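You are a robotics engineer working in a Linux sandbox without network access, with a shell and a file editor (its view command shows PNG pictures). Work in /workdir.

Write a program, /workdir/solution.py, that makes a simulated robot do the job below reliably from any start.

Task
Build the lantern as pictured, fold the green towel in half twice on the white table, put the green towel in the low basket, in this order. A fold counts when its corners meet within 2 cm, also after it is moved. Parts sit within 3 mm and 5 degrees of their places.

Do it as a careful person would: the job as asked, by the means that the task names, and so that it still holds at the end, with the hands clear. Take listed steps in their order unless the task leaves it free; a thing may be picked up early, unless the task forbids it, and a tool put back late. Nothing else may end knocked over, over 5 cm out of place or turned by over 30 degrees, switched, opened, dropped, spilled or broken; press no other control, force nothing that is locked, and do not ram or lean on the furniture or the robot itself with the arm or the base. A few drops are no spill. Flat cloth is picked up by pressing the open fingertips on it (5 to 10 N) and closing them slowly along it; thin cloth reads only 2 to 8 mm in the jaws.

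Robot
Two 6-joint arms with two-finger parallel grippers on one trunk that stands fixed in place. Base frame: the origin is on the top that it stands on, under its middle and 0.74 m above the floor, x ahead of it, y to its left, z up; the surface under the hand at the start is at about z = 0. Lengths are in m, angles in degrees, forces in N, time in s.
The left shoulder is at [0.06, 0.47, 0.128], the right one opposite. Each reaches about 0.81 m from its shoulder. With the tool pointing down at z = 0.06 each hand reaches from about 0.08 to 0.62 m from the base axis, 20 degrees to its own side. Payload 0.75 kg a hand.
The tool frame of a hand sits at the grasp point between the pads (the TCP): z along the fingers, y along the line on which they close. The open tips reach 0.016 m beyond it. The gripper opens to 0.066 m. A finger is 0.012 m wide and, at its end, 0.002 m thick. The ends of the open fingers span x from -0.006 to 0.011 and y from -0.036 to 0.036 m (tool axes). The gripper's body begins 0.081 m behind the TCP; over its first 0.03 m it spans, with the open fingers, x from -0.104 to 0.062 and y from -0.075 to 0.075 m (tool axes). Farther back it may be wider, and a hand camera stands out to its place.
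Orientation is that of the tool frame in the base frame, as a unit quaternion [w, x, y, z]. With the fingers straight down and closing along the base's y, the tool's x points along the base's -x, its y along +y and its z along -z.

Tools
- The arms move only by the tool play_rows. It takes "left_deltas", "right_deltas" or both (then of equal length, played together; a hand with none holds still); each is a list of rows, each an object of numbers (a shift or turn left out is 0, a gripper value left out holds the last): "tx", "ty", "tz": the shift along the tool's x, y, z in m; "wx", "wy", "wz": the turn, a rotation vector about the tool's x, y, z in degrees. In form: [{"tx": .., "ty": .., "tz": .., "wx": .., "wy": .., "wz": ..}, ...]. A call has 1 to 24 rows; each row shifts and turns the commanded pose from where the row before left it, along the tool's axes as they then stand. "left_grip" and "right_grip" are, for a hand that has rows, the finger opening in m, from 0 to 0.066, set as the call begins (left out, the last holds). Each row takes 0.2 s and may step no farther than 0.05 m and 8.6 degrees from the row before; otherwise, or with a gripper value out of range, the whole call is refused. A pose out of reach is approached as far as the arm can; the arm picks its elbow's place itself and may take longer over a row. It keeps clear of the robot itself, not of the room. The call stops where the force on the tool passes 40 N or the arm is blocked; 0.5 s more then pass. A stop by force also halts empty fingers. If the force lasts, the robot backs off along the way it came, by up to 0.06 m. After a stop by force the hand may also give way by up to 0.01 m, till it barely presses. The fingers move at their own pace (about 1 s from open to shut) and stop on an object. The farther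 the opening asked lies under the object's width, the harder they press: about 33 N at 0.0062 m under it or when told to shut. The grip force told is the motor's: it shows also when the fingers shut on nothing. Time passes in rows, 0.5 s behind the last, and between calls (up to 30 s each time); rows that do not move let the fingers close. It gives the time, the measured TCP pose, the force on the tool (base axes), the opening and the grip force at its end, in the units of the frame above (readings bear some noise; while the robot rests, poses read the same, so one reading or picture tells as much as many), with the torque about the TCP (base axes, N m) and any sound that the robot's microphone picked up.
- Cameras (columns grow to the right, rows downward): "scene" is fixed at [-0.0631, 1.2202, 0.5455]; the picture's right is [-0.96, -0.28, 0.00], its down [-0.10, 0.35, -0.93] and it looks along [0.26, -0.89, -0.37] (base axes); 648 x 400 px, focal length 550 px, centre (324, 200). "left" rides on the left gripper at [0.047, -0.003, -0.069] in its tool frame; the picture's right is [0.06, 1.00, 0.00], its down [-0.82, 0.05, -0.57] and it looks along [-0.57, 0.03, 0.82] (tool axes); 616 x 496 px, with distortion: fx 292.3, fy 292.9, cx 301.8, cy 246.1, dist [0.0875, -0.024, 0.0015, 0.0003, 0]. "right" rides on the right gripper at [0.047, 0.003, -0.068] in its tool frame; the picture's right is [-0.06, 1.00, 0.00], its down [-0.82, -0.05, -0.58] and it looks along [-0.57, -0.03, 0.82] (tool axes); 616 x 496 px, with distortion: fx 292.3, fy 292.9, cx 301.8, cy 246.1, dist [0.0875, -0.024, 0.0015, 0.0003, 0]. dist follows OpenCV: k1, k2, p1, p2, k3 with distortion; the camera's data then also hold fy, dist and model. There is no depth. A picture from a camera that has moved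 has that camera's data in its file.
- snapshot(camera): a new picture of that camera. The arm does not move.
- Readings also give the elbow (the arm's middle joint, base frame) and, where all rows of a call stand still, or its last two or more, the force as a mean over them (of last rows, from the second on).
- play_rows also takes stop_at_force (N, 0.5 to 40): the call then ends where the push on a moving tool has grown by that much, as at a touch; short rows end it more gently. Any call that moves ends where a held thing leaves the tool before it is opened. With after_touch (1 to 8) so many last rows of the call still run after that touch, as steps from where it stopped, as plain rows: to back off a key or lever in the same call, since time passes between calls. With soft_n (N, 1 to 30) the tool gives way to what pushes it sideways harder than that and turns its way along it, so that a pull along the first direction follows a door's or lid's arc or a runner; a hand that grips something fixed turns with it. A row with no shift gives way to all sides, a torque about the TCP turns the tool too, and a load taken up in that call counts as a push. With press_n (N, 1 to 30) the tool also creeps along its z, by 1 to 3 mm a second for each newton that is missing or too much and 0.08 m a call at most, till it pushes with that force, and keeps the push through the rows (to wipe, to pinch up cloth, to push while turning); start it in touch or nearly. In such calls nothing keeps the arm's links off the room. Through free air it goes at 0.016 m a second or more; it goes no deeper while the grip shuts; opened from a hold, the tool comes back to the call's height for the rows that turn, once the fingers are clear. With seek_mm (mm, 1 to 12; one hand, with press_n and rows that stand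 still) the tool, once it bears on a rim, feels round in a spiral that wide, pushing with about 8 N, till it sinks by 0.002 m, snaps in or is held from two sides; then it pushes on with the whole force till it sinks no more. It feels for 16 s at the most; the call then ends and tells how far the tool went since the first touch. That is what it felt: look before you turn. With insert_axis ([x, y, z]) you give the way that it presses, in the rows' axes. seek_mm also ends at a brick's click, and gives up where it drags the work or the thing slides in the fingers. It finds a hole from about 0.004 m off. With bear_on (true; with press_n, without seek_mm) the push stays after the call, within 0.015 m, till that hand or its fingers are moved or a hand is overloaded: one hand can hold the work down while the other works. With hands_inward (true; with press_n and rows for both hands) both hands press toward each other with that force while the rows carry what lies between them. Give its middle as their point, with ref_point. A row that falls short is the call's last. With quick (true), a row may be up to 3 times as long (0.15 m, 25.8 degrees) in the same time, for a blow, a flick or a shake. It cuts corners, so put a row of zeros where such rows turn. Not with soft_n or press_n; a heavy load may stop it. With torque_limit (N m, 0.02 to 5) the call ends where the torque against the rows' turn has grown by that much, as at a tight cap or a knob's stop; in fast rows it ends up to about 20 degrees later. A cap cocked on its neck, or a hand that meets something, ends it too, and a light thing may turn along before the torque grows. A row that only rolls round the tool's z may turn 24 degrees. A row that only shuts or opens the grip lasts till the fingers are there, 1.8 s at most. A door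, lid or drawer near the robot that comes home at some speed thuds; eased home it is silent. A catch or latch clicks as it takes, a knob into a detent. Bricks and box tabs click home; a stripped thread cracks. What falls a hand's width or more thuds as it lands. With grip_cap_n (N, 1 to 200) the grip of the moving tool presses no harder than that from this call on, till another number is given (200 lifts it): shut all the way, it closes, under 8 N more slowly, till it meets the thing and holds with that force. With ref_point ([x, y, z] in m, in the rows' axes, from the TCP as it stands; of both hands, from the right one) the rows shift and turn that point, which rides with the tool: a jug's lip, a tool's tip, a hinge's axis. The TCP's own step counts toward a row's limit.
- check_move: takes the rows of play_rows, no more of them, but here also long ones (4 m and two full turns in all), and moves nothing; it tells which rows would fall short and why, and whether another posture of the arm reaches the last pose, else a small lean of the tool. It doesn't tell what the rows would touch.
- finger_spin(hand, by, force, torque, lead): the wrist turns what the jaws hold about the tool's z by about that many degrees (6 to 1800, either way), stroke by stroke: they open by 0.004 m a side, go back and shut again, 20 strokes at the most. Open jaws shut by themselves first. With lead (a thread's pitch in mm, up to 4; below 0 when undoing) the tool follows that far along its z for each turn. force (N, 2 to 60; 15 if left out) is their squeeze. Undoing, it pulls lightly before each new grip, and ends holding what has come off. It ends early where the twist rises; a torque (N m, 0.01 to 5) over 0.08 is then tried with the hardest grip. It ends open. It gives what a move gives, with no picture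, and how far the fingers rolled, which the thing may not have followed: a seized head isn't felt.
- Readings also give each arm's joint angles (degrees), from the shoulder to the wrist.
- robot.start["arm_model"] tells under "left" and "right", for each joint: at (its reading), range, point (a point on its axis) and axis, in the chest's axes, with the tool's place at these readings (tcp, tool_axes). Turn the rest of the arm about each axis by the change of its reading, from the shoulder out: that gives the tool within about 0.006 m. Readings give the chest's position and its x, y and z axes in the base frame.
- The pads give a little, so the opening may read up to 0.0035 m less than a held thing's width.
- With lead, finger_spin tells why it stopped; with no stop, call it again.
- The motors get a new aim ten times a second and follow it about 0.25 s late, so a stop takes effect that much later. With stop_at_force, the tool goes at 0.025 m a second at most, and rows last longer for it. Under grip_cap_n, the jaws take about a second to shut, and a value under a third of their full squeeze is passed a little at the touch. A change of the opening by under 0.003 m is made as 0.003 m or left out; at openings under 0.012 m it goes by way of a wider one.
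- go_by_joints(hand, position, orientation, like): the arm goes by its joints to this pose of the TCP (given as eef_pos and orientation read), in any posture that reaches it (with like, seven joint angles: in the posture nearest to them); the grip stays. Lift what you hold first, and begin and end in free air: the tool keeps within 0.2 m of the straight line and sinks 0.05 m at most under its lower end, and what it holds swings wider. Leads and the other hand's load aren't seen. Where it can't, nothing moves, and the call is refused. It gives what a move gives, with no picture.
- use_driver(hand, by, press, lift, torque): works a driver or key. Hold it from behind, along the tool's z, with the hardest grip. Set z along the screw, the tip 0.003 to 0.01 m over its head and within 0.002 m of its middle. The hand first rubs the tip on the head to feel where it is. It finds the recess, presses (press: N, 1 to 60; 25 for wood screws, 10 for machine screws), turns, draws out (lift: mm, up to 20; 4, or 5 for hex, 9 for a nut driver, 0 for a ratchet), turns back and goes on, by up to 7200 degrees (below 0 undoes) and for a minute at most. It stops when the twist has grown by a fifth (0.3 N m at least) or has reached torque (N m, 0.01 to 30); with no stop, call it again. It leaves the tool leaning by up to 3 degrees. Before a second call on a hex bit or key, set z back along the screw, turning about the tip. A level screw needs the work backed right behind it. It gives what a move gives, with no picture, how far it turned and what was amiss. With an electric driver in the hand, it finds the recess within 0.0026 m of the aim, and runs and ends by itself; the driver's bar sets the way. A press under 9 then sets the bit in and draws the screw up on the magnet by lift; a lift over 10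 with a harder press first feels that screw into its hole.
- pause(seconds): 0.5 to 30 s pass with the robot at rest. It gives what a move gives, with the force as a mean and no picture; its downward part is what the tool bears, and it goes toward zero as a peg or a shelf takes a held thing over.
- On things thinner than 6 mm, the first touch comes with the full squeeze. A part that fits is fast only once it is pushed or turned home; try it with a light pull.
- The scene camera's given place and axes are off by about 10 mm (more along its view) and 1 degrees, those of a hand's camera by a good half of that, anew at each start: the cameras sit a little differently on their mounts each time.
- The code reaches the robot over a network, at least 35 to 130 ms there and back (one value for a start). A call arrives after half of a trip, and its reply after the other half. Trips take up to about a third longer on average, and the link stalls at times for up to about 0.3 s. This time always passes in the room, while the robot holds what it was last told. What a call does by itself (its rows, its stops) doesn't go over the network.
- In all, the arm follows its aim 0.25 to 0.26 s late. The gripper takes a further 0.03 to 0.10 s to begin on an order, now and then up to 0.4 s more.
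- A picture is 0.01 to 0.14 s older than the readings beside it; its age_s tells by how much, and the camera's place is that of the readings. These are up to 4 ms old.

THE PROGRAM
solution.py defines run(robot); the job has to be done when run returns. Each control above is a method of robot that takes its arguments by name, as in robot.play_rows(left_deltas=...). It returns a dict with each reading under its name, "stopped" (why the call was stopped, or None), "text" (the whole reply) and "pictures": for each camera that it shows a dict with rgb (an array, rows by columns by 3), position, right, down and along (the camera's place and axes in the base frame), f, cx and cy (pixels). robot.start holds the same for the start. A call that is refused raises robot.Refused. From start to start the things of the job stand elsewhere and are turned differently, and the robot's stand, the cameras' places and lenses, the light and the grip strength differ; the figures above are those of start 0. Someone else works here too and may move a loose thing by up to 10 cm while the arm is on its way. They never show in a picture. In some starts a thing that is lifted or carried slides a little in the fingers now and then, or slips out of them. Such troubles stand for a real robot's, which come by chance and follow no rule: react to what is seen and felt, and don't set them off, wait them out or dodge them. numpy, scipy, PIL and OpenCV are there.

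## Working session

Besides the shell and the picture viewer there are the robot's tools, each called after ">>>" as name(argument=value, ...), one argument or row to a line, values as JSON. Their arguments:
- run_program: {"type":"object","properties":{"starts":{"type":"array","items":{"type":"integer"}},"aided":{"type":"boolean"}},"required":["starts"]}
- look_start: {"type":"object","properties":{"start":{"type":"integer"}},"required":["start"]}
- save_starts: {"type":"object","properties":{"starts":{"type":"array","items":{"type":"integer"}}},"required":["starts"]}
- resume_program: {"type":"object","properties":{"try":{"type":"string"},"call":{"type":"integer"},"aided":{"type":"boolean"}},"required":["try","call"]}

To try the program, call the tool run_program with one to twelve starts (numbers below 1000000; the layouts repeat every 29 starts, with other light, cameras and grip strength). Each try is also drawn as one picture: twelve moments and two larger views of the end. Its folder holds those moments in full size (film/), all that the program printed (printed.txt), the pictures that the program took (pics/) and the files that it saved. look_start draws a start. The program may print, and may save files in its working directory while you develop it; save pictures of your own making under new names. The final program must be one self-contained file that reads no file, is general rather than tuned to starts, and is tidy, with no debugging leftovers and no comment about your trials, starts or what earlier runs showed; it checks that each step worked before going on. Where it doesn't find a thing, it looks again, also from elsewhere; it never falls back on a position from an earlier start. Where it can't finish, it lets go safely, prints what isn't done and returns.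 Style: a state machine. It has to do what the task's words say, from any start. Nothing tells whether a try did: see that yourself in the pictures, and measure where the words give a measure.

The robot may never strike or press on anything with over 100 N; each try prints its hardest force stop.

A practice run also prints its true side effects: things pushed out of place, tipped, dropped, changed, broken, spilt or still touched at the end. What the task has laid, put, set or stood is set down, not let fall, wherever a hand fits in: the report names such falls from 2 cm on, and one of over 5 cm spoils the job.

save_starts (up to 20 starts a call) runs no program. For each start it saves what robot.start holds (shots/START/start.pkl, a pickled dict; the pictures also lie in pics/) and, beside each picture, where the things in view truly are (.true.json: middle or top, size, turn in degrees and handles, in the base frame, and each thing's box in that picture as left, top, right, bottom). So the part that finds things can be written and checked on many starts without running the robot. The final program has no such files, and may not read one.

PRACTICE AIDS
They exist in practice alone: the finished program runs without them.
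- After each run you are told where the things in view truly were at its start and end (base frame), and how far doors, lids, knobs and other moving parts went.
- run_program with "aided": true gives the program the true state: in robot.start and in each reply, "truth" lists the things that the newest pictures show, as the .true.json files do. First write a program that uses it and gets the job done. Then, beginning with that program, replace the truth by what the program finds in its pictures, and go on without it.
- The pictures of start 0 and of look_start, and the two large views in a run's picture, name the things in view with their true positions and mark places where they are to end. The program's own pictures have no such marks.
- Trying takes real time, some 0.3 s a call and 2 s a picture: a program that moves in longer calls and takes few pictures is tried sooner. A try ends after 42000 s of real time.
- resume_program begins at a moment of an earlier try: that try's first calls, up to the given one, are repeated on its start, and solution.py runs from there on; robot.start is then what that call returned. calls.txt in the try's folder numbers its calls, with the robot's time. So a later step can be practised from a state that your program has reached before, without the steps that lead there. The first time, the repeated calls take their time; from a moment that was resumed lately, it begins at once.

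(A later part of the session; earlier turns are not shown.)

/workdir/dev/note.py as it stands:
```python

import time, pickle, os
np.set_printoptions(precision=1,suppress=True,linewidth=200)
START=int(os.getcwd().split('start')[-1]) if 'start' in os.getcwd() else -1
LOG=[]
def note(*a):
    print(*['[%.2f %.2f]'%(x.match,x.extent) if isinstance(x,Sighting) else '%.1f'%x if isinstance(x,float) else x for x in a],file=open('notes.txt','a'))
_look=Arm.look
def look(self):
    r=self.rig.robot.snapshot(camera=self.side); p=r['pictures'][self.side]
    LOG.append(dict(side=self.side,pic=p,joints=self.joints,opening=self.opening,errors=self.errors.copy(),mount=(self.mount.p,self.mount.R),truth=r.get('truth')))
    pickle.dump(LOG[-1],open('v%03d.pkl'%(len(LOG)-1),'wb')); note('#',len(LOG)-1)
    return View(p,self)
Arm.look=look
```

View /workdir/out/m.png

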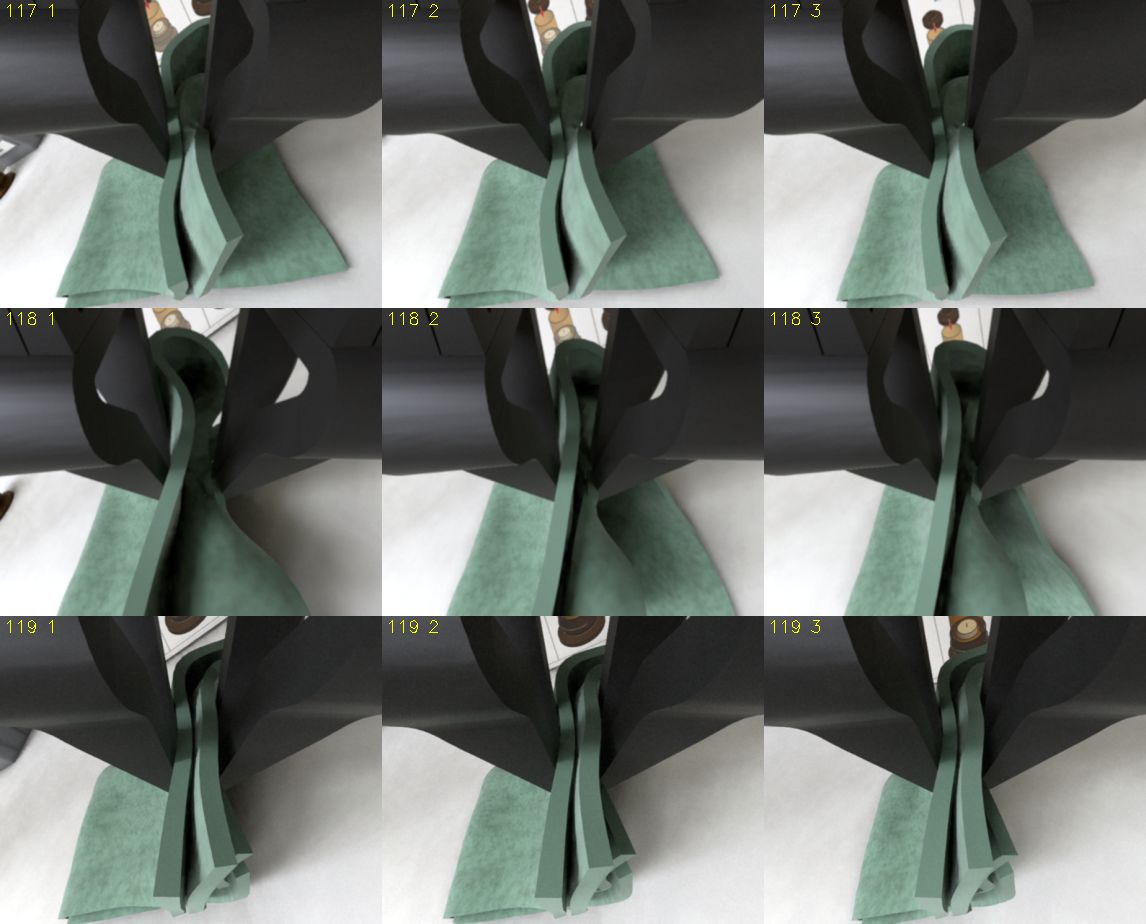

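```bash
cd /workdir && wc -l src/*.py && cat mk.sh && cat src/70_towel.py
```

```text
   110 src/10_geometry.py
   159 src/20_camera.py
   249 src/30_arm.py
   299 src/40_parts.py
   492 src/50_lantern.py
   182 src/60_cloth.py
   512 src/70_towel.py
   172 src/90_job.py
  2175 total
#!/bin/bash
# usage: mk.sh [python lines]  builds the practice solution.py from src/*, the practice hooks and the given lines
cd /workdir; (cat src/*.py dev/note.py dev/hooks.py; for x in "$@"; do if [ -f "$x" ]; then cat "$x"; else echo "$x"; fi; done) > solution.py; python3 -c "import ast;ast.parse(open('/workdir/solution.py').read())" && wc -l solution.py


# ---------------------------------------------------------------- handling the towel

LOOKOUTS = [(0.35, 0.1, 0.0), (0.35, -0.2, 0.0), (0.35, -0.45, 0.0), (0.35, 0.35, 0.0)]
INSET = 0.018                              # how far from its tip the fingers take a corner
CORNER_OPENING = 0.058
# How far the hands aim beyond their goals and beside them. The inner layers of the second fold come out longer
# than the outer ones; the first fold is laid aside by half of that, so that both pairs of corners share it.
FIRST_AIM, SECOND_AIM = {"left": (0.02, 0.0105), "right": (0.029, 0.0155)}, {"left": (0.022, -0.004)}
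# The way of the lower fingertip in under the folded towel: the share of the depth, and how far beside the hold.
SLICE, SLICE_LEAN = [(-0.33, 0.105), (0.22, 0.055), (0.61, 0.022), (0.83, -0.008), (1.0, 0.006)], 42
# The way of the fingertips as they lay it in the basket: along it, share of the way across, height, lean, rows.
LAY = [(0.06, 0.25, 0.33, 12, 6), (0.14, 0.25, 0.235, 12, 7), (0.1, 0.3, 0.195, 12, 4), (0.02, 0.5, 0.115, 12, 6),
       (-0.05, 0.6, 0.055, 30, 5), (-0.085, 0.6, 0.038, 30, 4)]
EMPTY = 0.001                              # fingers that shut farther than this hold no cloth
HOLDING = {1: 0.002, 2: 0.004, 4: 0.0085}  # and farther than this, not all of so many layers


def within_reach(arm, tips, R):
    """The hand with its fingertips at a point, leaning away from the shoulder as far as that takes."""
    for lean in range(0, 61):
        pose = tips_at(tips, turned(direction(arm.bearing(tips) - 90) * lean) @ R)
        joints = arm.joints_for(pose)
        if joints is not None and joints[2] > 36:
            return pose
    raise Trouble(f"the {arm.side} hand cannot reach {tips.round(3)}")


def at_ease(arm, *poses):
    """Whether the arm reaches these poses with some way left in every joint."""
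    joints = [arm.joints_for(pose, margin=4) for pose in poses]
    return all(q is not None and q[2] > 36 for q in joints)


def track(arm, stops):
    """Rows that take the fingertips through these (point, axes, number of rows)."""
    last, path = Pose(arm.target.outward(TIPS), arm.target.R), []
    for point, R, count in stops:
        goal = Pose(point, within_reach(arm, point, R).R)
        between = [last.toward(goal, (i + 1) / count) for i in range(count)]
        path += [arm.needs(within_reach(arm, pose.p, pose.R)) for pose in between]
        last = goal
    return path


def rise_angle(layers, opening):
    """The lean at which one fingertip stands on the table and the other on so many layers."""
    return np.degrees(np.arcsin(layers * 0.0035 / max(opening, 0.007 * layers)))


def edge_at(rim, across):
    """How far inward the towel begins at a place beside a corner."""
    inward = rim[(np.abs(rim[:, 1] - across) < 0.008) & (np.abs(rim[:, 0]) < 0.02), 0]
    return inward.mean() - 0.001 if len(inward) else 0.0


class Pinch:
    """A hand's hold on an edge of the towel: the outer finger comes from beside it, the inner one from above."""

    def __init__(self, arm, inward, facing, aside=0.0, depth=0.04, opening=0.055):
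        self.arm, self.inward, self.opening = arm, inward, opening
        self.along, self.across = direction(inward), direction(inward + 90)
        self.facing = facing               # where the camera looks, from the inward heading
        self.aside = aside                 # how far the hold is from the corner, along `across`
        self.depth = depth                 # and how far from the edge
        self.nod = 0.0

    def axes(self, lean, nod=0.0):
        """The hand with its fingertips leaning inward, and by `nod` the way that the camera looks."""
        return turned(-self.across * lean) @ hand_axes(self.inward + self.facing, nod)

    def pose(self, tips, lean):
        return tips_at(tips, self.axes(lean, self.nod))

    def gape(self, opening, lean):
        """From between the fingertips to the tip of the inner finger."""
        jaws = self.axes(lean, self.nod)[:, 1]
        return jaws * np.sign(jaws @ self.along) * opening / 2


class Hands:
    """What the two hands can do with cloth: look at it, slide it, take it, carry it and let it go."""

    def __init__(self, rig, lantern):
        self.rig, self.left, self.right = rig, rig.left, rig.right
        self.lantern, self.basket = lantern, None
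        self.paths, self.summit = {}, 0    # the carry under way, and the row from which it goes on rather than back

    def other(self, arm):
        return self.right if arm is self.left else self.left

    def nearer_arm(self, point):
        return self.left if point[1] > 0 else self.right

    def room(self, arm, pose, opening=OPEN):
        """How far the hand in this pose stays from the other hand, the lantern, the trunk, the basket and the table's back."""
        points, others = pose.outward(hand_hull(opening)), self.other(arm).target.outward(hand_hull(0.0))
        posts = np.array([(*self.lantern[:2], FOOT.radius, SEAT[CROWN] + CROWN.height), (0, 0, 0.05, 0.5)])
        return min(np.linalg.norm(points[:, None] - others, axis=2).min() - 0.025, clearance(points, posts),
                   self.basket.clearance(points) - 0.004, (0.545 + 0.3 * points[:, 2] - points[:, 0]).min())

    def reach(self, arm, pose, opening=OPEN):
        """Goes to a pose over the lantern and the basket, or just over the towel if it is near."""
        arm.travel(pose, 0.07 if length((arm.target.p - pose.p)[:2]) < 0.08 else 0.15, opening)

    def park(self, arm):
        bearing = -35 if arm is self.left else 35
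        pose = Pose(at_height(arm.shoulder + direction(bearing) * 0.2, 0.22), hand_axes(bearing))
        if length(arm.target.p - pose.p) > 0.02:
            arm.travel(pose, 0.15, OPEN)

    def camera_over(self, arm, spot, yaw, height, lean=0):
        """The hand with its camera at this height and the spot in the part of the picture that the fingers leave free."""
        for lean in range(lean, 50, 2):
            R = hand_axes(yaw, lean)
            eye = at_height(spot, height) - direction(yaw) * height * np.tan(np.radians(lean + 14))
            pose = Pose(eye - R @ arm.mount.p, R)
            if arm.reaches(pose) and arm.needs(pose)[2] > 34:
                return pose
        raise Trouble(f"the {arm.side} hand cannot look at {spot.round(3)}")

    def look_at(self, spot):
        arm = self.nearer_arm(spot)
        self.park(self.other(arm))
        arm.travel(self.camera_over(arm, spot, arm.bearing(spot), 0.32), 0.15, OPEN)
        return arm.look()

    def inspect(self, arm, corner, slack=0.035):
        """Looks closely at a corner of the towel; gives that of the uppermost layer and that of the outline."""
        ways = []
        for aside in (0, -20, 20, -40, 40, -60, 60):
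            for lean in (14, 6):
                try:
                    pose = self.camera_over(arm, corner.tip, corner.inward + aside, 0.165, lean)
                except Trouble:
                    continue
                ways += [pose] if self.room(arm, pose) > 0.015 else []
        self.reach(arm, ways[0] if ways else self.camera_over(arm, corner.tip, arm.bearing(corner.tip), 0.2))
        view = arm.look()
        lowest = Corner(at_height(corner.tip, level(1)), corner.inward)
        return find_corner(view, corner, slack), find_corner(view, lowest, slack, uppermost=False)

    def settle(self, arm, point, R, opening=None):
        """Brings the fingertips to rest at a point in free air, from above."""
        for attempt in range(5):
            arm.play(arm.ease_down(tips_at(point, R), 0.005), opening)
            if length(arm.tips - point) < 0.0012:
                break

    def touch(self, arm, point, R, opening=None):
        """Lowers the fingertips till they bear on something near this point; gives their height."""
        self.settle(arm, point + UP * 0.013, R, opening)
        for height in point[2] + np.arange(0.003, -0.016, -0.0015):
            arm.move(tips_at(at_height(point, height), R), step=0.003, free=False)
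            if arm.tips[2] > height + 0.002:
                return arm.tips[2]
        raise Trouble("the fingers find nothing to rest on")

    def slide(self, grip, goal, turn, layers):
        """Slides and turns the towel by pressing the open fingertips on it."""
        def poses(yaw, lean, z):
            return [tips_at(at_height(grip + (goal - grip) * share, z), hand_axes(yaw + turn * share, lean)) for share in np.linspace(0, 1, 7)]

        ways = [(lean + abs(wrapped(yaw + turn / 2 - arm.bearing(grip))) / 10, arm, yaw, lean)
                for arm in (self.left, self.right) for yaw in heading(goal - grip) + np.array([0, 180]) for lean in range(0, 46, 3)
                if at_ease(arm, *poses(yaw, lean, 0.0), *poses(yaw, lean, 0.06))]
        if not ways:
            raise Trouble("the towel is out of reach")
        _, arm, yaw, lean = min(ways, key=lambda way: way[0])
        self.park(self.other(arm))
        self.reach(arm, poses(yaw, lean, 0.06)[0])
        height = self.touch(arm, at_height(grip, layers * LAYER), hand_axes(yaw, lean)) - 0.0035
        arm.move(*poses(yaw, lean, height), step=0.008, free=False)
        note("slid", arm.side, lean, grip / MM, (goal - grip) / MM, turn, (arm.tips - goal) / MM, arm.force)
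        arm.move(arm.target.shifted(UP * 0.05), step=0.01)

    def way_to(self, arm, corner):
        """The hand's axes for a corner: the fingers close across it, and lean only along it."""
        ways = []
        for half_turn in (0, 180):
            for skew in range(-15, 16, 5):
                for lean in range(-21, 46, 3):
                    poses = [tips_at(corner.inset(INSET) + UP * z, hand_axes(corner.inward + half_turn + skew, lean)) for z in (0, 0.05)]
                    if at_ease(arm, *poses):
                        room = min(0.02, *(self.room(arm, pose, CORNER_OPENING) for pose in poses))
                        awkward = abs(lean) * (2 if lean < 0 else 1) + 1.5 * abs(skew) + half_turn / 10 + abs(arm.needs(poses[0])[5]) / 10
                        ways += [(awkward - 2 * room / MM, poses[0].R, room, half_turn, skew, lean)] if room > 0 else []
        if not ways:
            raise Trouble("a corner of the towel is out of reach")
        note("way", arm.side, *min(ways, key=lambda way: way[0])[2:])
        return min(ways, key=lambda way: way[0])[1]

    def take(self, arm, corner, below=0):
        """Takes a corner from above: one that lies within the towel, or one with so many layers right under it."""
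        for attempt in range(2):
            R = self.way_to(arm, corner)
            self.reach(arm, tips_at(corner.inset(INSET) + UP * 0.05, R))
            guess, corner = corner, find_corner(arm.look(), corner, 0.04)
            if corner is None:
                raise Trouble("a corner of the towel is not where it was")
            if length(corner.tip - guess.tip) < 0.025 and abs(wrapped(corner.inward - guess.inward)) < 15:
                break
        place, beside = corner.inset(INSET), at_height(corner.inset(-0.025), 0)
        under = self.touch(arm, beside if below else at_height(place, LAYER), R, CORNER_OPENING) + below * LAYER
        self.settle(arm, at_height(place, under + 0.02), R)
        for height in under + np.array([0.0045, 0.0032, 0.002]):       # the fingers shut just clear of the cloth below
            path = arm.line(tips_at(at_height(place, height + 0.0005), R), step=0.002)
            arm.play([None] * 3 * (arm.opening < 0.02) + path, CORNER_OPENING, free=False)
            if arm.tips[2] > height + 0.0005:
                arm.move(arm.target.shifted(UP * (height - arm.tips[2])), step=0.0015, free=False)
            at = arm.tips - at_height(place, under)
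            arm.hold_still(5, grip=0)
            note("take", arm.side, "touch", under / MM, "shut", at / MM, "lean", 180 - Pose(R=R).tilt(), "w", arm.opening / MM)
            if arm.opening > EMPTY:
                return corner
        raise Trouble("the fingers have missed the towel")

    def sight_edge(self, pinch, corner, layers, stations):
        """Looks closely at the edge beside a corner, with a nod that suits these (inward, across, lean) of the fingertips.
        Gives a frame at the corner, with x inward, and the towel's rim in it."""
        arm, height = pinch.arm, level((layers + 1) // 2)
        frame = Pose(at_height(corner.tip, 0), about_z(pinch.inward))

        def poses(nod):
            lookout = frame.outward(np.array([0.01, np.clip(pinch.aside, -0.02, 0.02), 0])) - pinch.axes(0, max(nod, 0))[:, 2] * 0.08
            places = [(lookout, 4 * layers)] + [(frame.outward(np.array([x, y, 0])), tilt) for x, y, tilt in stations]
            return [tips_at(place, pinch.axes(tilt, nod)) for place, tilt in places]

        for attempt in range(2):
            nods = [nod for nod in range(-30, 31, 3) if at_ease(arm, *poses(nod))]
            if not nods:
                raise Trouble("an edge of the towel is out of reach")
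            pinch.nod = min(nods, key=abs)
            self.reach(arm, poses(pinch.nod)[0])
            view = arm.look()
            guess, corner = corner, find_corner(view, Corner(at_height(corner.tip, height), corner.inward), 0.035, uppermost=False)
            if corner is None:
                raise Trouble("a corner of the towel is not where it was")
            frame = Pose(at_height(corner.tip, 0), frame.R)
            if length((corner.tip - guess.tip)[:2]) < 0.025:
                break
        return frame, frame.inward(np.pad(Spread([view], height).rim, ((0, 0), (0, 1))))

    def straddle(self, pinch, corner, layers):
        """Sets the open fingers astride the edge beside a corner and presses them down."""
        arm, lean = pinch.arm, rise_angle(layers, pinch.opening)
        scooping = [(pinch.depth, pinch.aside, rise_angle(layers, 0))] if layers > 1 else []
        frame, rim = self.sight_edge(pinch, corner, layers, [(0.01, pinch.aside, lean)] + scooping)
        edge, R = frame.outward(np.array([edge_at(rim, pinch.aside), pinch.aside, 0])), pinch.axes(lean, pinch.nod)
        middle = edge + pinch.along * (pinch.depth - pinch.opening / 2)
        touch = self.touch(arm, middle + UP * layers * 0.002, R, pinch.opening)
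        give = 0.007 * length((middle - arm.shoulder)[:2])             # the arm is the softer the farther it reaches
        arm.move(tips_at(at_height(middle, touch - give), R), step=0.002, free=False)
< truncated lines 268-289 >
...    frame, rim = self.sight_edge(pinch, corner, 4, [(x + 0.02, y, SLICE_LEAN) for x, y in way])
        places = [frame.outward(np.array([x + edge_at(rim, y), y, 0])) for x, y in way]

        def outer_tip_at(place, opening=pinch.opening):
            return pinch.pose(place + pinch.gape(opening, SLICE_LEAN), SLICE_LEAN)

        start = outer_tip_at(places[0])
        if self.basket.clearance(start.outward(hand_hull(pinch.opening))) < 0.005:
            raise Trouble("the basket is in the hand's way")
        arm.play(arm.line(start.shifted(UP * 0.025)), pinch.opening)
        table = UP * (self.touch(arm, start.outward(TIPS), start.R) - start.outward(TIPS)[2] - 0.001)
        note("pinch", arm.side, "depth", pinch.depth / MM, "edge", np.array([edge_at(rim, y) for x, y in way]) / MM, "nod", pinch.nod, "touch", table[2] / MM + 1)
        arm.move(*(outer_tip_at(place + table) for place in places), step=0.005, free=False)
        for opening in (0.035, 0.02, 0):
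            self.narrow(arm, opening, outer_tip_at(places[-1] + table, opening or 0.012), 0.005)

    def carry(self, stops, summit, free=False):
        """Moves the hands together through their stops; after so many of these there is no way back."""
        self.paths = {arm: [arm.aim] + track(arm, stops[arm]) for arm in stops}
        self.summit = sum(stop[2] for stop in next(iter(stops.values()))[:summit])
        note("room", *[min(self.room(a, a.true_pose(q), 0.005) for q in p[len(p) // 2:]) / MM for a, p in self.paths.items()])
        self.rig.play({arm: path[1:] for arm, path in self.paths.items()}, {}, free=free)
        note("carried", *[(arm.tips - stops[arm][-1][0]) / MM for arm in stops], *[arm.opening / MM for arm in stops])
        self.paths = {}

    def release(self, *arms, opening=0.04, away=UP * 0.05):
        self.rig.play({arm: [None] * 4 for arm in arms}, {arm: opening for arm in arms}, free=False)
        self.rig.play({arm: track(arm, [(arm.target.outward(TIPS) + away, arm.target.R, 5)]) for arm in arms}, {})

    def let_go(self):
        """Ends a carry that was cut short, at its nearer end, and opens the hands there."""
        paths, self.paths = self.paths, {}
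        if any(EMPTY < arm.opening < 0.03 for arm in paths):
            row = int(np.mean([np.abs(np.array(path) - arm.joints).sum(1).argmin() for arm, path in paths.items()]))
            self.rig.play({arm: path[row:] if row > self.summit else path[row:0:-1] for arm, path in paths.items()}, {}, free=False)
        for arm in (self.left, self.right):
            if EMPTY < arm.opening < 0.03 and arm.tips[2] > 0.1:
                arm.play(track(arm, [(at_height(arm.tips, 0.09), arm.target.R, 12)]), free=False)
            if arm.opening < 0.03 or arm.tips[2] < 0.03:
                self.release(arm, opening=max(0.04, arm.opening), away=-arm.target.R[:, 2] * 0.06)


class Towel:
    """The towel's part of the job. The first fold goes from far to near, the second from left to right."""

    def __init__(self, rig, lantern):
        self.hands, self.left, self.right = Hands(rig, lantern), rig.left, rig.right
        self.rig = rig
        self.spread = None                 # the towel as last seen
        self.size = None                   # of the open towel
        self.folds = 0
        self.goals = {}                    # the corners on which each hand has laid its own
        self.tops = {}                     # and its own, as they were seen to lie there
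        self.overhang = 0.0                # how far other layers stand out beyond the lowest
        self.pinch = None                  # the hold by which the folded towel is carried

    def find_basket(self):
        hands, views = self.hands, []
        for spot in sorted(np.array(LOOKOUTS), key=lambda spot: spot[1]):
            views.append(hands.look_at(spot))
            basket = find_basket(views, spot, 3)
            if basket:
                views += [hands.look_at(basket.middle + direction(basket.turn) * end) for end in (-0.12, 0.06)]
                basket = find_basket(views, basket.middle, 4, basket.turn + np.arange(-9, 9.1, 1))
            if basket:
                hands.basket = basket
                return
        raise Trouble("the basket is not in sight")

    def look_over(self):
        """Looks till the towel's whole outline has been seen, and tells from its size how often it is folded."""
        views, spots = [], ([self.spread.middle] if self.spread else []) + list(np.array(LOOKOUTS))
        while spots and len(views) < 10:
            views.append(self.hands.look_at(spots.pop(0)))
            spread = Spread(views, level(min(self.folds + 1, 2)))
            if spread.area > 0.01 and len(spread.unseen) < 8:
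                self.spread = spread.measure()
                self.size = self.size or spread.depth * spread.width
                self.folds = int(np.clip(round(np.log2(self.size / (spread.depth * spread.width))), 0, 2))
                note("spread", self.folds, spread.area * 1e4, spread.middle[:2] / MM, spread.turn, *[c.tip[:2] / MM for c in spread.corners])
                return spread
            if spread.area > 0.01:
                crowd = (np.linalg.norm(spread.unseen[:, None] - spread.unseen, axis=2) < 0.1).sum(1)
                spots.insert(0, at_height(spread.unseen[crowd.argmax()], 0))
        raise Trouble("the towel is not wholly in sight")

    def flaps(self):
        """The corners that lie turned over on the open towel, each with the place where it belongs."""
        flaps = [(self.spread.flap(corner), corner.tip) for corner in self.spread.corners]
        return [(flap, place) for flap, place in flaps if flap]

    def turn_back(self, corners, below=0):
        """Each hand takes a corner and lays it out flat at its place."""
        stops = {}
        for arm, (corner, place) in corners.items():
            start = self.hands.take(arm, corner, below).tip
            way, half, R = unit(at_height(place - start, 0)), length(place - start) / 2, arm.target.R
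            stops[arm] = [(at_height(start + way * (half - 0.015), max(half - 0.025, 0.035)), R, 6 + 3 * below),
                          (at_height(place - way * min(0.065, 0.8 * half), 0.035), turned(np.cross(UP, way) * 15) @ R, 7 + 3 * below)]
        self.hands.carry(stops, 1)
        self.hands.release(*stops)

    def open_flap(self):
        corner, place = self.flaps()[-1]
        arm = self.left if place[1] > self.spread.middle[1] else self.right
        self.hands.park(self.hands.other(arm))
        self.turn_back({arm: (corner, place)})

    def open_fold(self):
        spread = self.spread
        back = direction(spread.turn) * 2 * spread.depth if self.folds == 1 else direction(spread.turn + 90) * 2 * spread.width
        self.turn_back({arm: (top, top.tip + back + unit(back) * 0.04) for arm, top in self.tops.items()}, self.folds)

    def place(self):
        """Where the towel's middle should lie for the next step: in reach, and clear of the basket and the lantern."""
        basket, half = self.hands.basket, self.spread.width / 2
        rim = basket.frame.outward(np.array([[-1, 1, 0], [1, 1, 0]]) * [basket.LENGTH / 2, basket.WIDTH / 2, 0])[:, 1].max()
        right_end = max(min(-0.16, self.hands.lantern[1] - 0.11 - 2 * half), rim + 0.155)
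        return np.array([(0.325, 0.275, 0.275)[self.folds], right_end + half, 0.0])

    def out_of_place(self):
        off = (self.place() - self.spread.middle)[:2]
        return off[1] > 0.015 + 0.003 * self.folds or (np.abs(off) > ((0.015, 0.015), (0.045, 0.025), (0.07, 0.05))[self.folds]).any() or abs(self.spread.turn) > (8, 12, 25)[self.folds]

    def slide(self):
        place, middle, turn = self.place(), self.spread.middle, -self.spread.turn
        way = place - middle
        if length(way) < 0.03 and abs(turn) > 5:                   # it is turned by drawing one end aside
            way = direction(self.spread.turn + 90) * np.sign(way[1])
        grip = middle if self.folds == 2 else self.spread.leading_spot(way, 0.038)
        self.hands.slide(grip, place + about_z(turn) @ (grip - middle), turn, 2 ** self.folds)
        self.spread.middle = place

    def fold(self, pinches, goals, span, aim, lean):
        """Lifts the pinched edge upright, sights the goals of its corners again and lays it down on them."""
        hands, layers = self.hands, 2 ** self.folds
        arms, rows = [pinch.arm for pinch in pinches], int(span / 0.035)
        note("shut", *[arm.opening / MM for arm in arms]); tr(self, '')
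        if any(arm.opening < HOLDING[layers] for arm in arms):
            raise Trouble("the fingers have missed the towel")
        self.goals = dict(zip(arms, goals))

        def stop(pinch, height, lean, rows, back=0.0, nod=0.0):
            """The fingertips with so much of the cloth hanging from them, the rest lying where it belongs."""
            height = min(height, span / 2 - pinch.depth)
            place = (at_height(self.goals[pinch.arm].tip, height + 0.002 + 0.006 * layers) + pinch.across * (pinch.aside + aim[pinch.arm.side][1])
                     + pinch.along * (aim[pinch.arm.side][0] - pinch.depth - height - back))
            return place, pinch.axes(lean, nod), rows

        hands.carry({pinch.arm: [(at_height(pinch.arm.tips, 0.025) + pinch.along * 0.015, pinch.arm.target.R, 3),
                                 stop(pinch, span, 12, rows, 0.01, -12 * self.folds)] for pinch in pinches}, 2, free=True)
        for pinch in pinches:
            expected = self.goals[pinch.arm]
            goal = self.goals[pinch.arm] = find_corner(pinch.arm.look(), expected, 0.04, uppermost=False) or expected
            note("goal", pinch.arm.side, (goal.tip - expected.tip)[:2] / MM)
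        hands.carry({pinch.arm: [stop(pinch, span, 10, 2), stop(pinch, 0.05, -0.6 * lean, rows),
                                 stop(pinch, 0.015 + 0.005 * layers, -lean, 5)] for pinch in pinches}, 0)
        hands.release(*arms, opening=0.03, away=pinches[0].along * 0.04 + UP * 0.035)

    def fold_once(self):
        near_right, far_right, far_left, near_left = self.spread.corners
        inward, arms = self.spread.turn + 180, (self.right, self.left)
        pinches = [Pinch(self.right, inward, -90, -0.018, opening=0.045), Pinch(self.left, inward, 90, 0.018, opening=0.045)]
        for pinch, corner in zip(pinches, (far_right, far_left)):
            self.hands.straddle(pinch, corner, 1)
        self.rig.play({arm: [None] * 5 for arm in arms}, dict.fromkeys(arms, 0), free=False)
        for pinch in pinches:              # any other hold than on a plain pleat leaves less of the edge beyond the jaws
            pinch.depth -= np.interp(pinch.arm.opening, (0.003, 0.004, 0.008), (0.005, 0.0, 0.004))
        goals = [Corner(goal.tip - direction(inward) * 0.015, goal.inward) for goal in (near_right, near_left)]
        self.fold(pinches, goals, self.spread.depth, FIRST_AIM, 35)

    def fold_twice(self):
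        near_right, _, _, near_left = self.spread.corners
        pinch = Pinch(self.left, self.spread.turn - 90, 90, 0.05, 0.05)
        self.hands.park(self.right)
        self.hands.straddle(pinch, near_left, 2)
        self.hands.scoop(pinch)
        self.fold([pinch], [near_right], self.spread.width, SECOND_AIM, 10)

    def misfit(self):
        """How far the uppermost corners lie from those below; one that doesn't show is taken to lie where it was sighted."""
        near_right, _, _, near_left = self.spread.corners
        corners = {self.right: near_right, self.left: near_left} if self.folds == 1 else {self.left: near_right}
        self.hands.park(self.right)
        gaps, self.tops = [], {}
        for arm, corner in corners.items():
            top, outline = self.hands.inspect(arm, Corner(at_height(corner.tip, level(2 * self.folds)), corner.inward))
            if top is None or outline is None:
                raise Trouble("a corner of the fold is not to be seen")
            self.tops[arm] = top
            gaps += [length((top.tip - lower.tip)[:2]) for lower in (outline, self.goals.get(arm, outline))]
            self.overhang = (self.goals.get(arm, outline).tip - outline.tip) @ direction(self.spread.turn + 90)
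            note("misfit", arm.side, (top.tip - outline.tip)[:2] / MM, (top.tip - self.goals.get(arm, outline).tip)[:2] / MM)
        self.goals = {}
        return max(gaps)

    def pick_up(self):
        """Takes all four layers by their open end, beside the corners, and lifts them till they hang free."""
        hands, arm = self.hands, self.right
        hands.park(self.left)
        self.pinch = pinch = Pinch(arm, self.spread.turn + 90, -90, -0.032, np.clip(0.02 + self.overhang, 0.036, 0.048))
        hands.slice_under(pinch, self.spread.corners[0])
        note("shut", arm.opening / MM); tr(self, '')
        if arm.opening < HOLDING[4]:
            raise Trouble("the fingers have not caught all layers")
        hands.carry({arm: [(at_height(arm.tips, z) + pinch.along * inward, pinch.axes(lean, pinch.nod), rows)
                           for inward, z, lean, rows in ((0.025, 0.075, 30, 5), (0.075, 0.22, 12, 8), (0.075, 0.33, 12, 4))]}, 3, free=True)

    def lay_in(self):
        """Sights the basket again, lets the towel's lower end down at its far end and draws the rest toward the near end."""
        hands, arm = self.hands, self.right
        centred = self.spread.depth / 2 + self.pinch.aside

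        def over_basket(x, y, z, lean, rows):
            point, axes = hands.basket.frame.outward(np.array([x, y, z])), Pinch(arm, hands.basket.turn, -90).axes
            lean = next((less for less in range(lean, 0, -3) if at_ease(arm, tips_at(point, axes(less)))), 12)
            return point, axes(lean), rows

        views = []
        for x, y, rows in ((0.0, 0.13, 16), (0.08, 0.06, 4), (-0.08, 0.06, 5)):
            hands.carry({arm: [over_basket(x, y, 0.33, 12, rows)]}, 0, free=True)
            views.append(arm.look())
            seen = find_basket(views, hands.basket.middle, 4, hands.basket.turn + np.arange(-30, 31, 1.5))
            if seen:
                hands.basket = seen if length(seen.middle - hands.basket.middle) > 0.015 else hands.basket
                break
        stops = [over_basket(x, centred * share, z, lean, rows) for x, share, z, lean, rows in LAY]
        note("lean", *[180 - Pose(R=R).tilt() for _, R, _ in stops])
        hands.carry({arm: stops}, 0); tr(self, '')
        hands.release(arm, away=-arm.target.R[:, 2] * 0.07)

    def lies_in_basket(self):
        basket = self.hands.basket
        spread = Spread([self.hands.look_at(basket.middle + direction(basket.turn) * end) for end in (-0.1, 0.04)], 0.025)
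        beyond = np.abs(basket.frame.inward(np.pad(spread.rim, ((0, 0), (0, 1))))[:, :2]) - [basket.LENGTH / 2, basket.WIDTH / 2]
        note("inside", spread.area * 1e4, beyond.max(0) / MM)
        return spread.area > 0.02 and beyond.max() < 0.008
```

```bash
cd /workdir && cat src/60_cloth.py src/90_job.py
```

```text
# ---------------------------------------------------------------- finding the towel and the basket

LAYER = 0.005                              # what each layer of the towel adds to its height


def level(layers):
    """Height of the uppermost of so many layers."""
    return layers * LAYER - 0.002


def cloth_from_above(view, chart, z):
    """On a chart: how much each place looks like the towel, its brightness, and where the view shows it."""
    light, valid = view.from_above(chart, z)
    light = light * view.white / view.white[1] / view.arm.tint + 0.002
    green = np.log(light[..., 1] / light[..., 0]) + 0.5 * np.log(light[..., 1] / light[..., 2])
    return np.float32(np.clip((green - 0.15) / 0.25, 0, 1)), np.float32(np.log(light[..., 1] + 0.01)), np.float32(valid)


def slid(image, cells):
    """The image as it is so many cells farther on."""
    return cv2.warpAffine(image, np.float32([[1, 0, -cells[1]], [0, 1, -cells[0]]]), image.shape[::-1])


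def line_mean(image, along, start, end):
    """The mean of an image along a line from each of its cells."""
    half = int(max(abs(start), abs(end))) + 1
    kernel = np.zeros((2 * half + 1, 2 * half + 1), np.float32)
    np.add.at(kernel, tuple(np.int32(np.round(half + np.outer(along[:2], np.linspace(start, end, 200))))), 1 / 200)
    return cv2.filter2D(image, -1, kernel, borderType=cv2.BORDER_CONSTANT)


class Corner:
    """A corner of the cloth, with the heading from its tip into the cloth."""

    def __init__(self, tip, inward, score=0.0):
        self.tip, self.inward, self.score = np.array(tip, float), inward, score

    def inset(self, depth):
        return self.tip + direction(self.inward) * depth


def find_corner(view, guess, slack, uppermost=True, side_length=0.06):
    """The corner near a guess: that of the uppermost layer, whose edges cast thin shadows, or that of the outline."""
    step = MM if slack < 0.05 else 2 * MM
    chart = Chart(guess.tip - slack - side_length - 0.02, guess.tip + slack + side_length + 0.02, step)
    green, bright, valid = cloth_from_above(view, chart, guess.tip[2])
    scores, headings = [], []
    for side in (1, -1):
        angles, rays = guess.inward + side * 45 + np.arange(-24, 25, 3), []
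        for angle in angles:
            along, out = direction(angle), direction(angle + side * 90) * MM / step
            greens, brights = (line_mean(image, along, -0.004 / step, 0.004 / step) for image in (green, bright))
            inside, outside = slid(greens, -2.5 * out), slid(greens, 2.5 * out)
            edge = inside - outside
            if uppermost:
                shadow = slid(brights, 2 * out)
                depth = np.minimum(slid(brights, -2 * out), slid(brights, 11 * out) + 0.02) - shadow
                edge = 0.6 * edge + inside * outside * depth / (np.abs(depth) + 0.08)
            shown = np.float32(slid(valid, -6 * out) + slid(valid, 11 * out) > 1.99)
            total, count = (line_mean(np.float32(image), along, 0.003 / step, side_length / step) for image in (edge * shown, shown))
            rays.append(total / (count + 0.15) * 1.15 - 0.003 * abs(angle - angles.mean()))
        scores.append(np.max(rays, axis=0))
        headings.append(angles[np.argmax(rays, axis=0)])
    away = np.linalg.norm(chart.points(guess.tip[2]) - guess.tip, axis=2) / slack
    merit = np.where((away < 1) & (valid > 0), scores[0] + scores[1] + 0.5 * np.minimum(*scores) - 0.15 * away, -1)
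    cell = np.unravel_index(merit.argmax(), merit.shape)
    score = min(scores[0][cell], scores[1][cell])
    note("corner", chart.place(cell) / MM, headings[0][cell], headings[1][cell], "%.2f %.2f" % (scores[0][cell], scores[1][cell]))
    if merit[cell] < 0 or score < 0.38:
        return None
    return Corner(at_height(chart.place(cell), guess.tip[2]), (headings[0][cell] + headings[1][cell]) / 2, score)


class Spread:
    """The towel's outline in some views, and the four-sided figure that it fills or would fill if it lay open."""

    def __init__(self, views, z):
        self.chart = chart = Chart((0.0, -0.62), (0.72, 0.62), 0.002)
        seen, green = np.zeros((2, *chart.shape))
        for view in views:
            cloth, _, valid = cloth_from_above(view, chart, z)
            weight = valid * (view.camera.p[2] / np.sum((chart.points() - view.camera.p) ** 2, axis=2)) ** 2
            seen, green = seen + weight, green + weight * cloth
        mask = cv2.morphologyEx(np.uint8(green > 0.5 * seen), cv2.MORPH_OPEN, disc(2))
        count, labels, stats, _ = cv2.connectedComponentsWithStats(mask)
        areas = np.r_[0, stats[1:, cv2.CC_STAT_AREA]] * chart.step ** 2
        self.mask, self.area, self.z = np.uint8(labels == areas.argmax()), areas.max(), z
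        cells = max(cv2.findContours(self.mask, cv2.RETR_EXTERNAL, cv2.CHAIN_APPROX_NONE)[0], key=len)[:, 0, ::-1]
        self.rim = chart.place(cells)
        self.unseen = self.rim[cv2.erode(np.uint8(seen > 0), disc(3))[tuple(cells.T)] == 0]

    def measure(self):
        """Finds the corners, the middle, the heading of the sides that run away from the robot, and the size."""
        self.corners = self.four_sides(self.z)
        for corner in self.corners:
            outermost = self.rim[(self.rim @ direction(corner.inward)[:2]).argmin()]
            if self.flap(corner) is None and length(outermost - corner.tip[:2]) < 0.035:
                corner.tip = at_height(outermost, self.z) - direction(corner.inward) * 0.003
        a, b, c, d = (at_height(corner.tip, 0) for corner in self.corners)
        self.middle, self.turn = (a + b + c + d) / 4, heading(b + c - a - d + np.cross(c + d - a - b, UP))
        self.depth, self.width = length(b + c - a - d) / 2, length(c + d - a - b) / 2
        return self

    def leading_spot(self, way, margin):
        """The place on the towel that lies foremost when it slides this way, a margin inside its rim."""
        inside = cv2.distanceTransform(self.mask, cv2.DIST_L2, 5) * self.chart.step
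        spots = self.middle + unit(way) * np.arange(0, 0.3, 0.005)[:, None]
        return spots[np.flatnonzero(np.r_[True, self.chart.lookup(inside, spots)[1:] >= margin]).max()]

    def four_sides(self, z):
        """The corners in turn: near right, far right, far left, near left."""
        tangents = np.roll(self.rim, -6, 0) - np.roll(self.rim, 6, 0)
        facing = np.degrees(np.arctan2(tangents[:, 1], tangents[:, 0])) - 90
        turn = max(range(-44, 46), key=lambda t: np.exp(-(((facing - t + 45) % 90 - 45) / 8) ** 2).sum() * (1 - abs(t) / 200))
        sides = []
        for nominal in turn + np.array([180, 270, 0, 90]):
            lines = []
            for angle in nominal + np.arange(-18, 19):
                normal = direction(angle)[:2]
                offsets = self.rim[np.abs(wrapped(facing - angle)) < 25] @ normal
                support = (np.abs(offsets - offsets[:, None]) < 0.003).sum(1)
                lines += [(support.max(), angle, offsets[support == support.max()].mean())] if len(offsets) else []
            if not lines:
                raise Trouble("the towel's outline has no four sides")
            sides.append(max(lines)[1:])
        return [Corner(at_height(np.linalg.solve([direction(a)[:2], direction(b)[:2]], [s, t]), z), a + wrapped(b - a) / 2 + 180)
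                for (a, s), (b, t) in zip(sides, sides[1:] + sides[:1])]

    def flap(self, corner):
        """Where a corner should lie that has been turned over onto the towel; None if it lies out flat."""
        nearest = self.rim[np.linalg.norm(self.rim - corner.tip[:2], axis=1).argmin()]
        if length(nearest - corner.tip[:2]) < 0.025:
            return None
        crease = self.rim[np.linalg.norm(self.rim - nearest, axis=1) < 0.7 * length(nearest - corner.tip[:2])]
        normal = at_height(np.linalg.svd(crease - crease.mean(0), full_matrices=False)[2][1], 0)
        depth = (at_height(crease.mean(0), 0) - corner.tip) @ normal
        tip = corner.tip + normal * 2 * depth
        return Corner(at_height(tip, level(2)), 2 * heading(normal) + 180 - corner.inward)


class Basket:
    """The low wire basket: the middle of its floor and the heading of its long sides."""

    LENGTH, WIDTH, HEIGHT = 0.368, 0.188, 0.068    # of its rim
    FLOOR = 0.005

    def __init__(self, middle, turn):
        self.frame, self.middle, self.turn = Pose(middle, about_z(turn)), middle, turn

    def clearance(self, points):
        beyond = np.abs(self.frame.inward(points)) - [self.LENGTH / 2, self.WIDTH / 2, self.HEIGHT]
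        return np.where(beyond.max(1) > 0, np.linalg.norm(np.maximum(beyond, 0), axis=1), beyond.max(1)).min()


def find_basket(views, near, sides_needed, turns=np.arange(-90, 90, 1.5)):
    """The basket near a place, by the dark wire of its rim; None unless so many of its sides show."""
    chart = Chart(near - 0.42, near + 0.42, 0.003)
    wire, seen = np.zeros((2, *chart.shape), np.float32)
    for view in views:
        light, valid = view.from_above(chart, Basket.HEIGHT)
        bright = np.log(light[..., 1] + 0.02)
        valid = cv2.erode(np.uint8(valid & ~(cv2.morphologyEx(np.uint8(is_green(light)), cv2.MORPH_OPEN, disc(3)) > 0)), disc(2))
        wire += valid * np.clip(cv2.morphologyEx(bright, cv2.MORPH_BLACKHAT, disc(3)), 0, 1.2) * np.clip(1.5 - 5 * light[..., 1], 0, 1)
        seen += valid
    shown = np.float32(seen > 0)
    wire = blurred(wire / np.maximum(seen, 1), 0.6)
    best = (0.0, None, None)
    for turn in turns:
        sides = []
        for angle, long, apart in ((turn, Basket.LENGTH, Basket.WIDTH), (turn + 90, Basket.WIDTH, Basket.LENGTH)):
            half, out = (long / 2 - 0.015) / chart.step, direction(angle + 90) / chart.step
            total, count = (line_mean(image, direction(angle), -half, half) for image in (wire, shown))
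            line = total / (count + 0.1)
            sides += [slid(line, out * way * apart / 2) - 0.5 * slid(line, out * way * (apart / 2 + 0.009)) for way in (1, -1)]
        merit = np.mean(sides, axis=0) + np.sort(sides, axis=0)[-sides_needed]
        if merit.max() > best[0]:
            cell = np.unravel_index(merit.argmax(), merit.shape)
            best = (merit.max(), Basket(at_height(chart.place(cell), 0), turn), sorted(side[cell] for side in sides))
    note("basket", best[1] and best[1].middle / MM, best[1] and best[1].turn, np.array(best[2] or [0]) * 100)
    return best[1] if best[1] and best[2][-sides_needed] > 0.3 else None


# ---------------------------------------------------------------- the job

class Job:
    """The state machine. Each state does one step and names the next; trouble leads to its fallback state."""

    FALLBACK = {"survey": "survey", "place_foot": "put_back", "pick_part": "put_back", "stand_part_up": "put_back",
                "fit_part": "put_back", "check_part": "put_back", "put_back": "put_back", "find_basket": "find_basket"}
    PATIENCE = 10                          # setbacks allowed for one part or one fold
    TOLERANCE = {1: 0.021, 2: 0.045} # how far apart the corners of each fold may seem to lie

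    def __init__(self, robot):
        self.rig = Rig(robot)
        self.lantern, self.towel = Lantern(self.rig), None
        self.state, self.setbacks, self.attempts = "survey", 0, 0
        self.parts = list(PARTS)           # still to be put in place
        self.carried = False               # whether the part in turn has been over the lantern
        self.good_folds, self.in_basket = 0, False

    def step(self):
        try:
            self.state = getattr(self, self.state)()
        except (Trouble, self.rig.robot.Refused) as trouble:
            print(f"{self.state}: {trouble}")
            note("TROUBLE", trouble)
            self.setbacks += 4 if self.state == "survey" else 1
            if self.state == "finish":
                self.state = None
            else:
                self.state = self.FALLBACK.get(self.state, "let_go") if self.setbacks <= self.PATIENCE else "finish"

    def park(self, arm, bearing, reach=0.24):
        arm.travel(Pose(at_height(arm.shoulder + direction(bearing) * reach, 0.24), hand_axes(bearing)), 0.2, OPEN)

    def survey(self):
        self.park(self.rig.right, 40)
        self.lantern.survey()
        self.park(self.rig.left, 0)
        self.lantern.calibrate_other_arm(self.rig.right)
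        self.park(self.rig.right, 40)
        return "place_foot"

    def next_part(self):
        self.parts.pop(0)
        self.setbacks, self.carried = 0, False
        return "pick_part" if self.parts else "find_basket"

    def place_foot(self):
        site = self.lantern.site()
        if length((site - self.lantern.places[FOOT])[:2]) > 0.01:
            self.lantern.pick(FOOT)
            self.lantern.set_down(FOOT, site)
            if not self.lantern.find_foot(self.rig.left.look(), 0.006):
                raise Trouble("the foot does not stand where it was set down")
        return self.next_part()

    def pick_part(self):
        self.lantern.pick(self.parts[0])
        return "stand_part_up" if is_lying(Pose(R=self.lantern.tilt)) else "fit_part"

    def stand_part_up(self):
        self.lantern.set_down(self.parts[0], self.lantern.stood_at)
        return "pick_part"

    def fit_part(self):
        self.carried = True
        self.lantern.fit(self.parts[0])
        return "check_part"

    def check_part(self):
        self.carried = False
        if not self.lantern.is_seated(self.parts[0]):
            raise Trouble(f"the {self.parts[0].name} does not sit in its place")
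        self.lantern.accept(self.parts[0])
        return self.next_part()

    def put_back(self):
        fallen = self.lantern.part_lost or self.carried and not self.lantern.is_holding()
        self.lantern.put_back(self.parts[0])
        self.carried, self.lantern.part_lost = fallen, False
        if self.lantern.foot_lost:
            self.lantern.look_for(FOOT)
        if self.parts[0] is FOOT:
            return "place_foot"
        return "check_part" if fallen else "pick_part"

    def find_basket(self):
        self.towel = self.towel or Towel(self.rig, self.lantern.places[FOOT])
        self.towel.find_basket()
        return "look_at_towel"

    def look_at_towel(self):
        towel = self.towel
        towel.look_over()
        self.good_folds = min(self.good_folds, towel.folds)
        if towel.folds > self.good_folds:
            return "check_fold"
        if towel.folds == 0 and towel.flaps():
            return "open_flap"
        return "slide_towel" if towel.out_of_place() else ("fold_once", "fold_twice", "pick_up_towel")[towel.folds]

    def attempt(self, action):
        """Does something to the towel, unless that has been tried too often."""
        self.attempts += 1
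        if self.attempts > self.PATIENCE:
            self.setbacks = self.PATIENCE
            raise Trouble("the towel does not do as it should")
        action()

    def open_flap(self):
        self.attempt(self.towel.open_flap)
        return "look_at_towel"

    def slide_towel(self):
        self.attempt(self.towel.slide)
        return "look_at_towel"

    def fold_once(self):
        self.attempt(self.towel.fold_once)
        return "look_at_towel"

    def fold_twice(self):
        self.attempt(self.towel.fold_twice)
        return "look_at_towel"

    def check_fold(self):
        if self.towel.misfit() > self.TOLERANCE[self.towel.folds]:
            print("check_fold: the corners do not meet")
            return "open_fold"
        self.good_folds, self.setbacks, self.attempts = self.towel.folds, 0, 0
        return "slide_towel" if self.towel.out_of_place() else ("fold_twice", "pick_up_towel")[self.good_folds - 1]

    def open_fold(self):
        self.attempt(self.towel.open_fold)
        return "look_at_towel"

    def pick_up_towel(self):
        self.attempt(self.towel.pick_up)
        return "lay_in_basket"

    def lay_in_basket(self):
        self.towel.lay_in()
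        return "check_basket"

    def check_basket(self):
        self.in_basket = self.towel.lies_in_basket()
        if not self.in_basket:
            print("check_basket: the towel does not lie within the basket")
        return "finish"

    def let_go(self):
        self.towel.hands.let_go()
        return "find_basket" if self.good_folds == 2 else "look_at_towel"

    def finish(self):
        """Frees both hands, takes them out of the way and tells what is left undone."""
        undone = [f"the lantern's {shape.name} is not in its place" for shape in self.parts]
        undone += ["the towel is not folded twice"] * (self.good_folds < 2) + ["the towel is not in the basket"] * (not self.in_basket)
        print("Not done: " + "; ".join(undone) if undone else "Done.")
        if self.towel:
            self.towel.hands.let_go()
        elif self.lantern.held is not None:
            self.lantern.put_back(self.parts[0])
        self.park(self.rig.left, -20)
        self.park(self.rig.right, 20)


def run(robot):
    job = Job(robot)
    while job.state:
        job.step()
```

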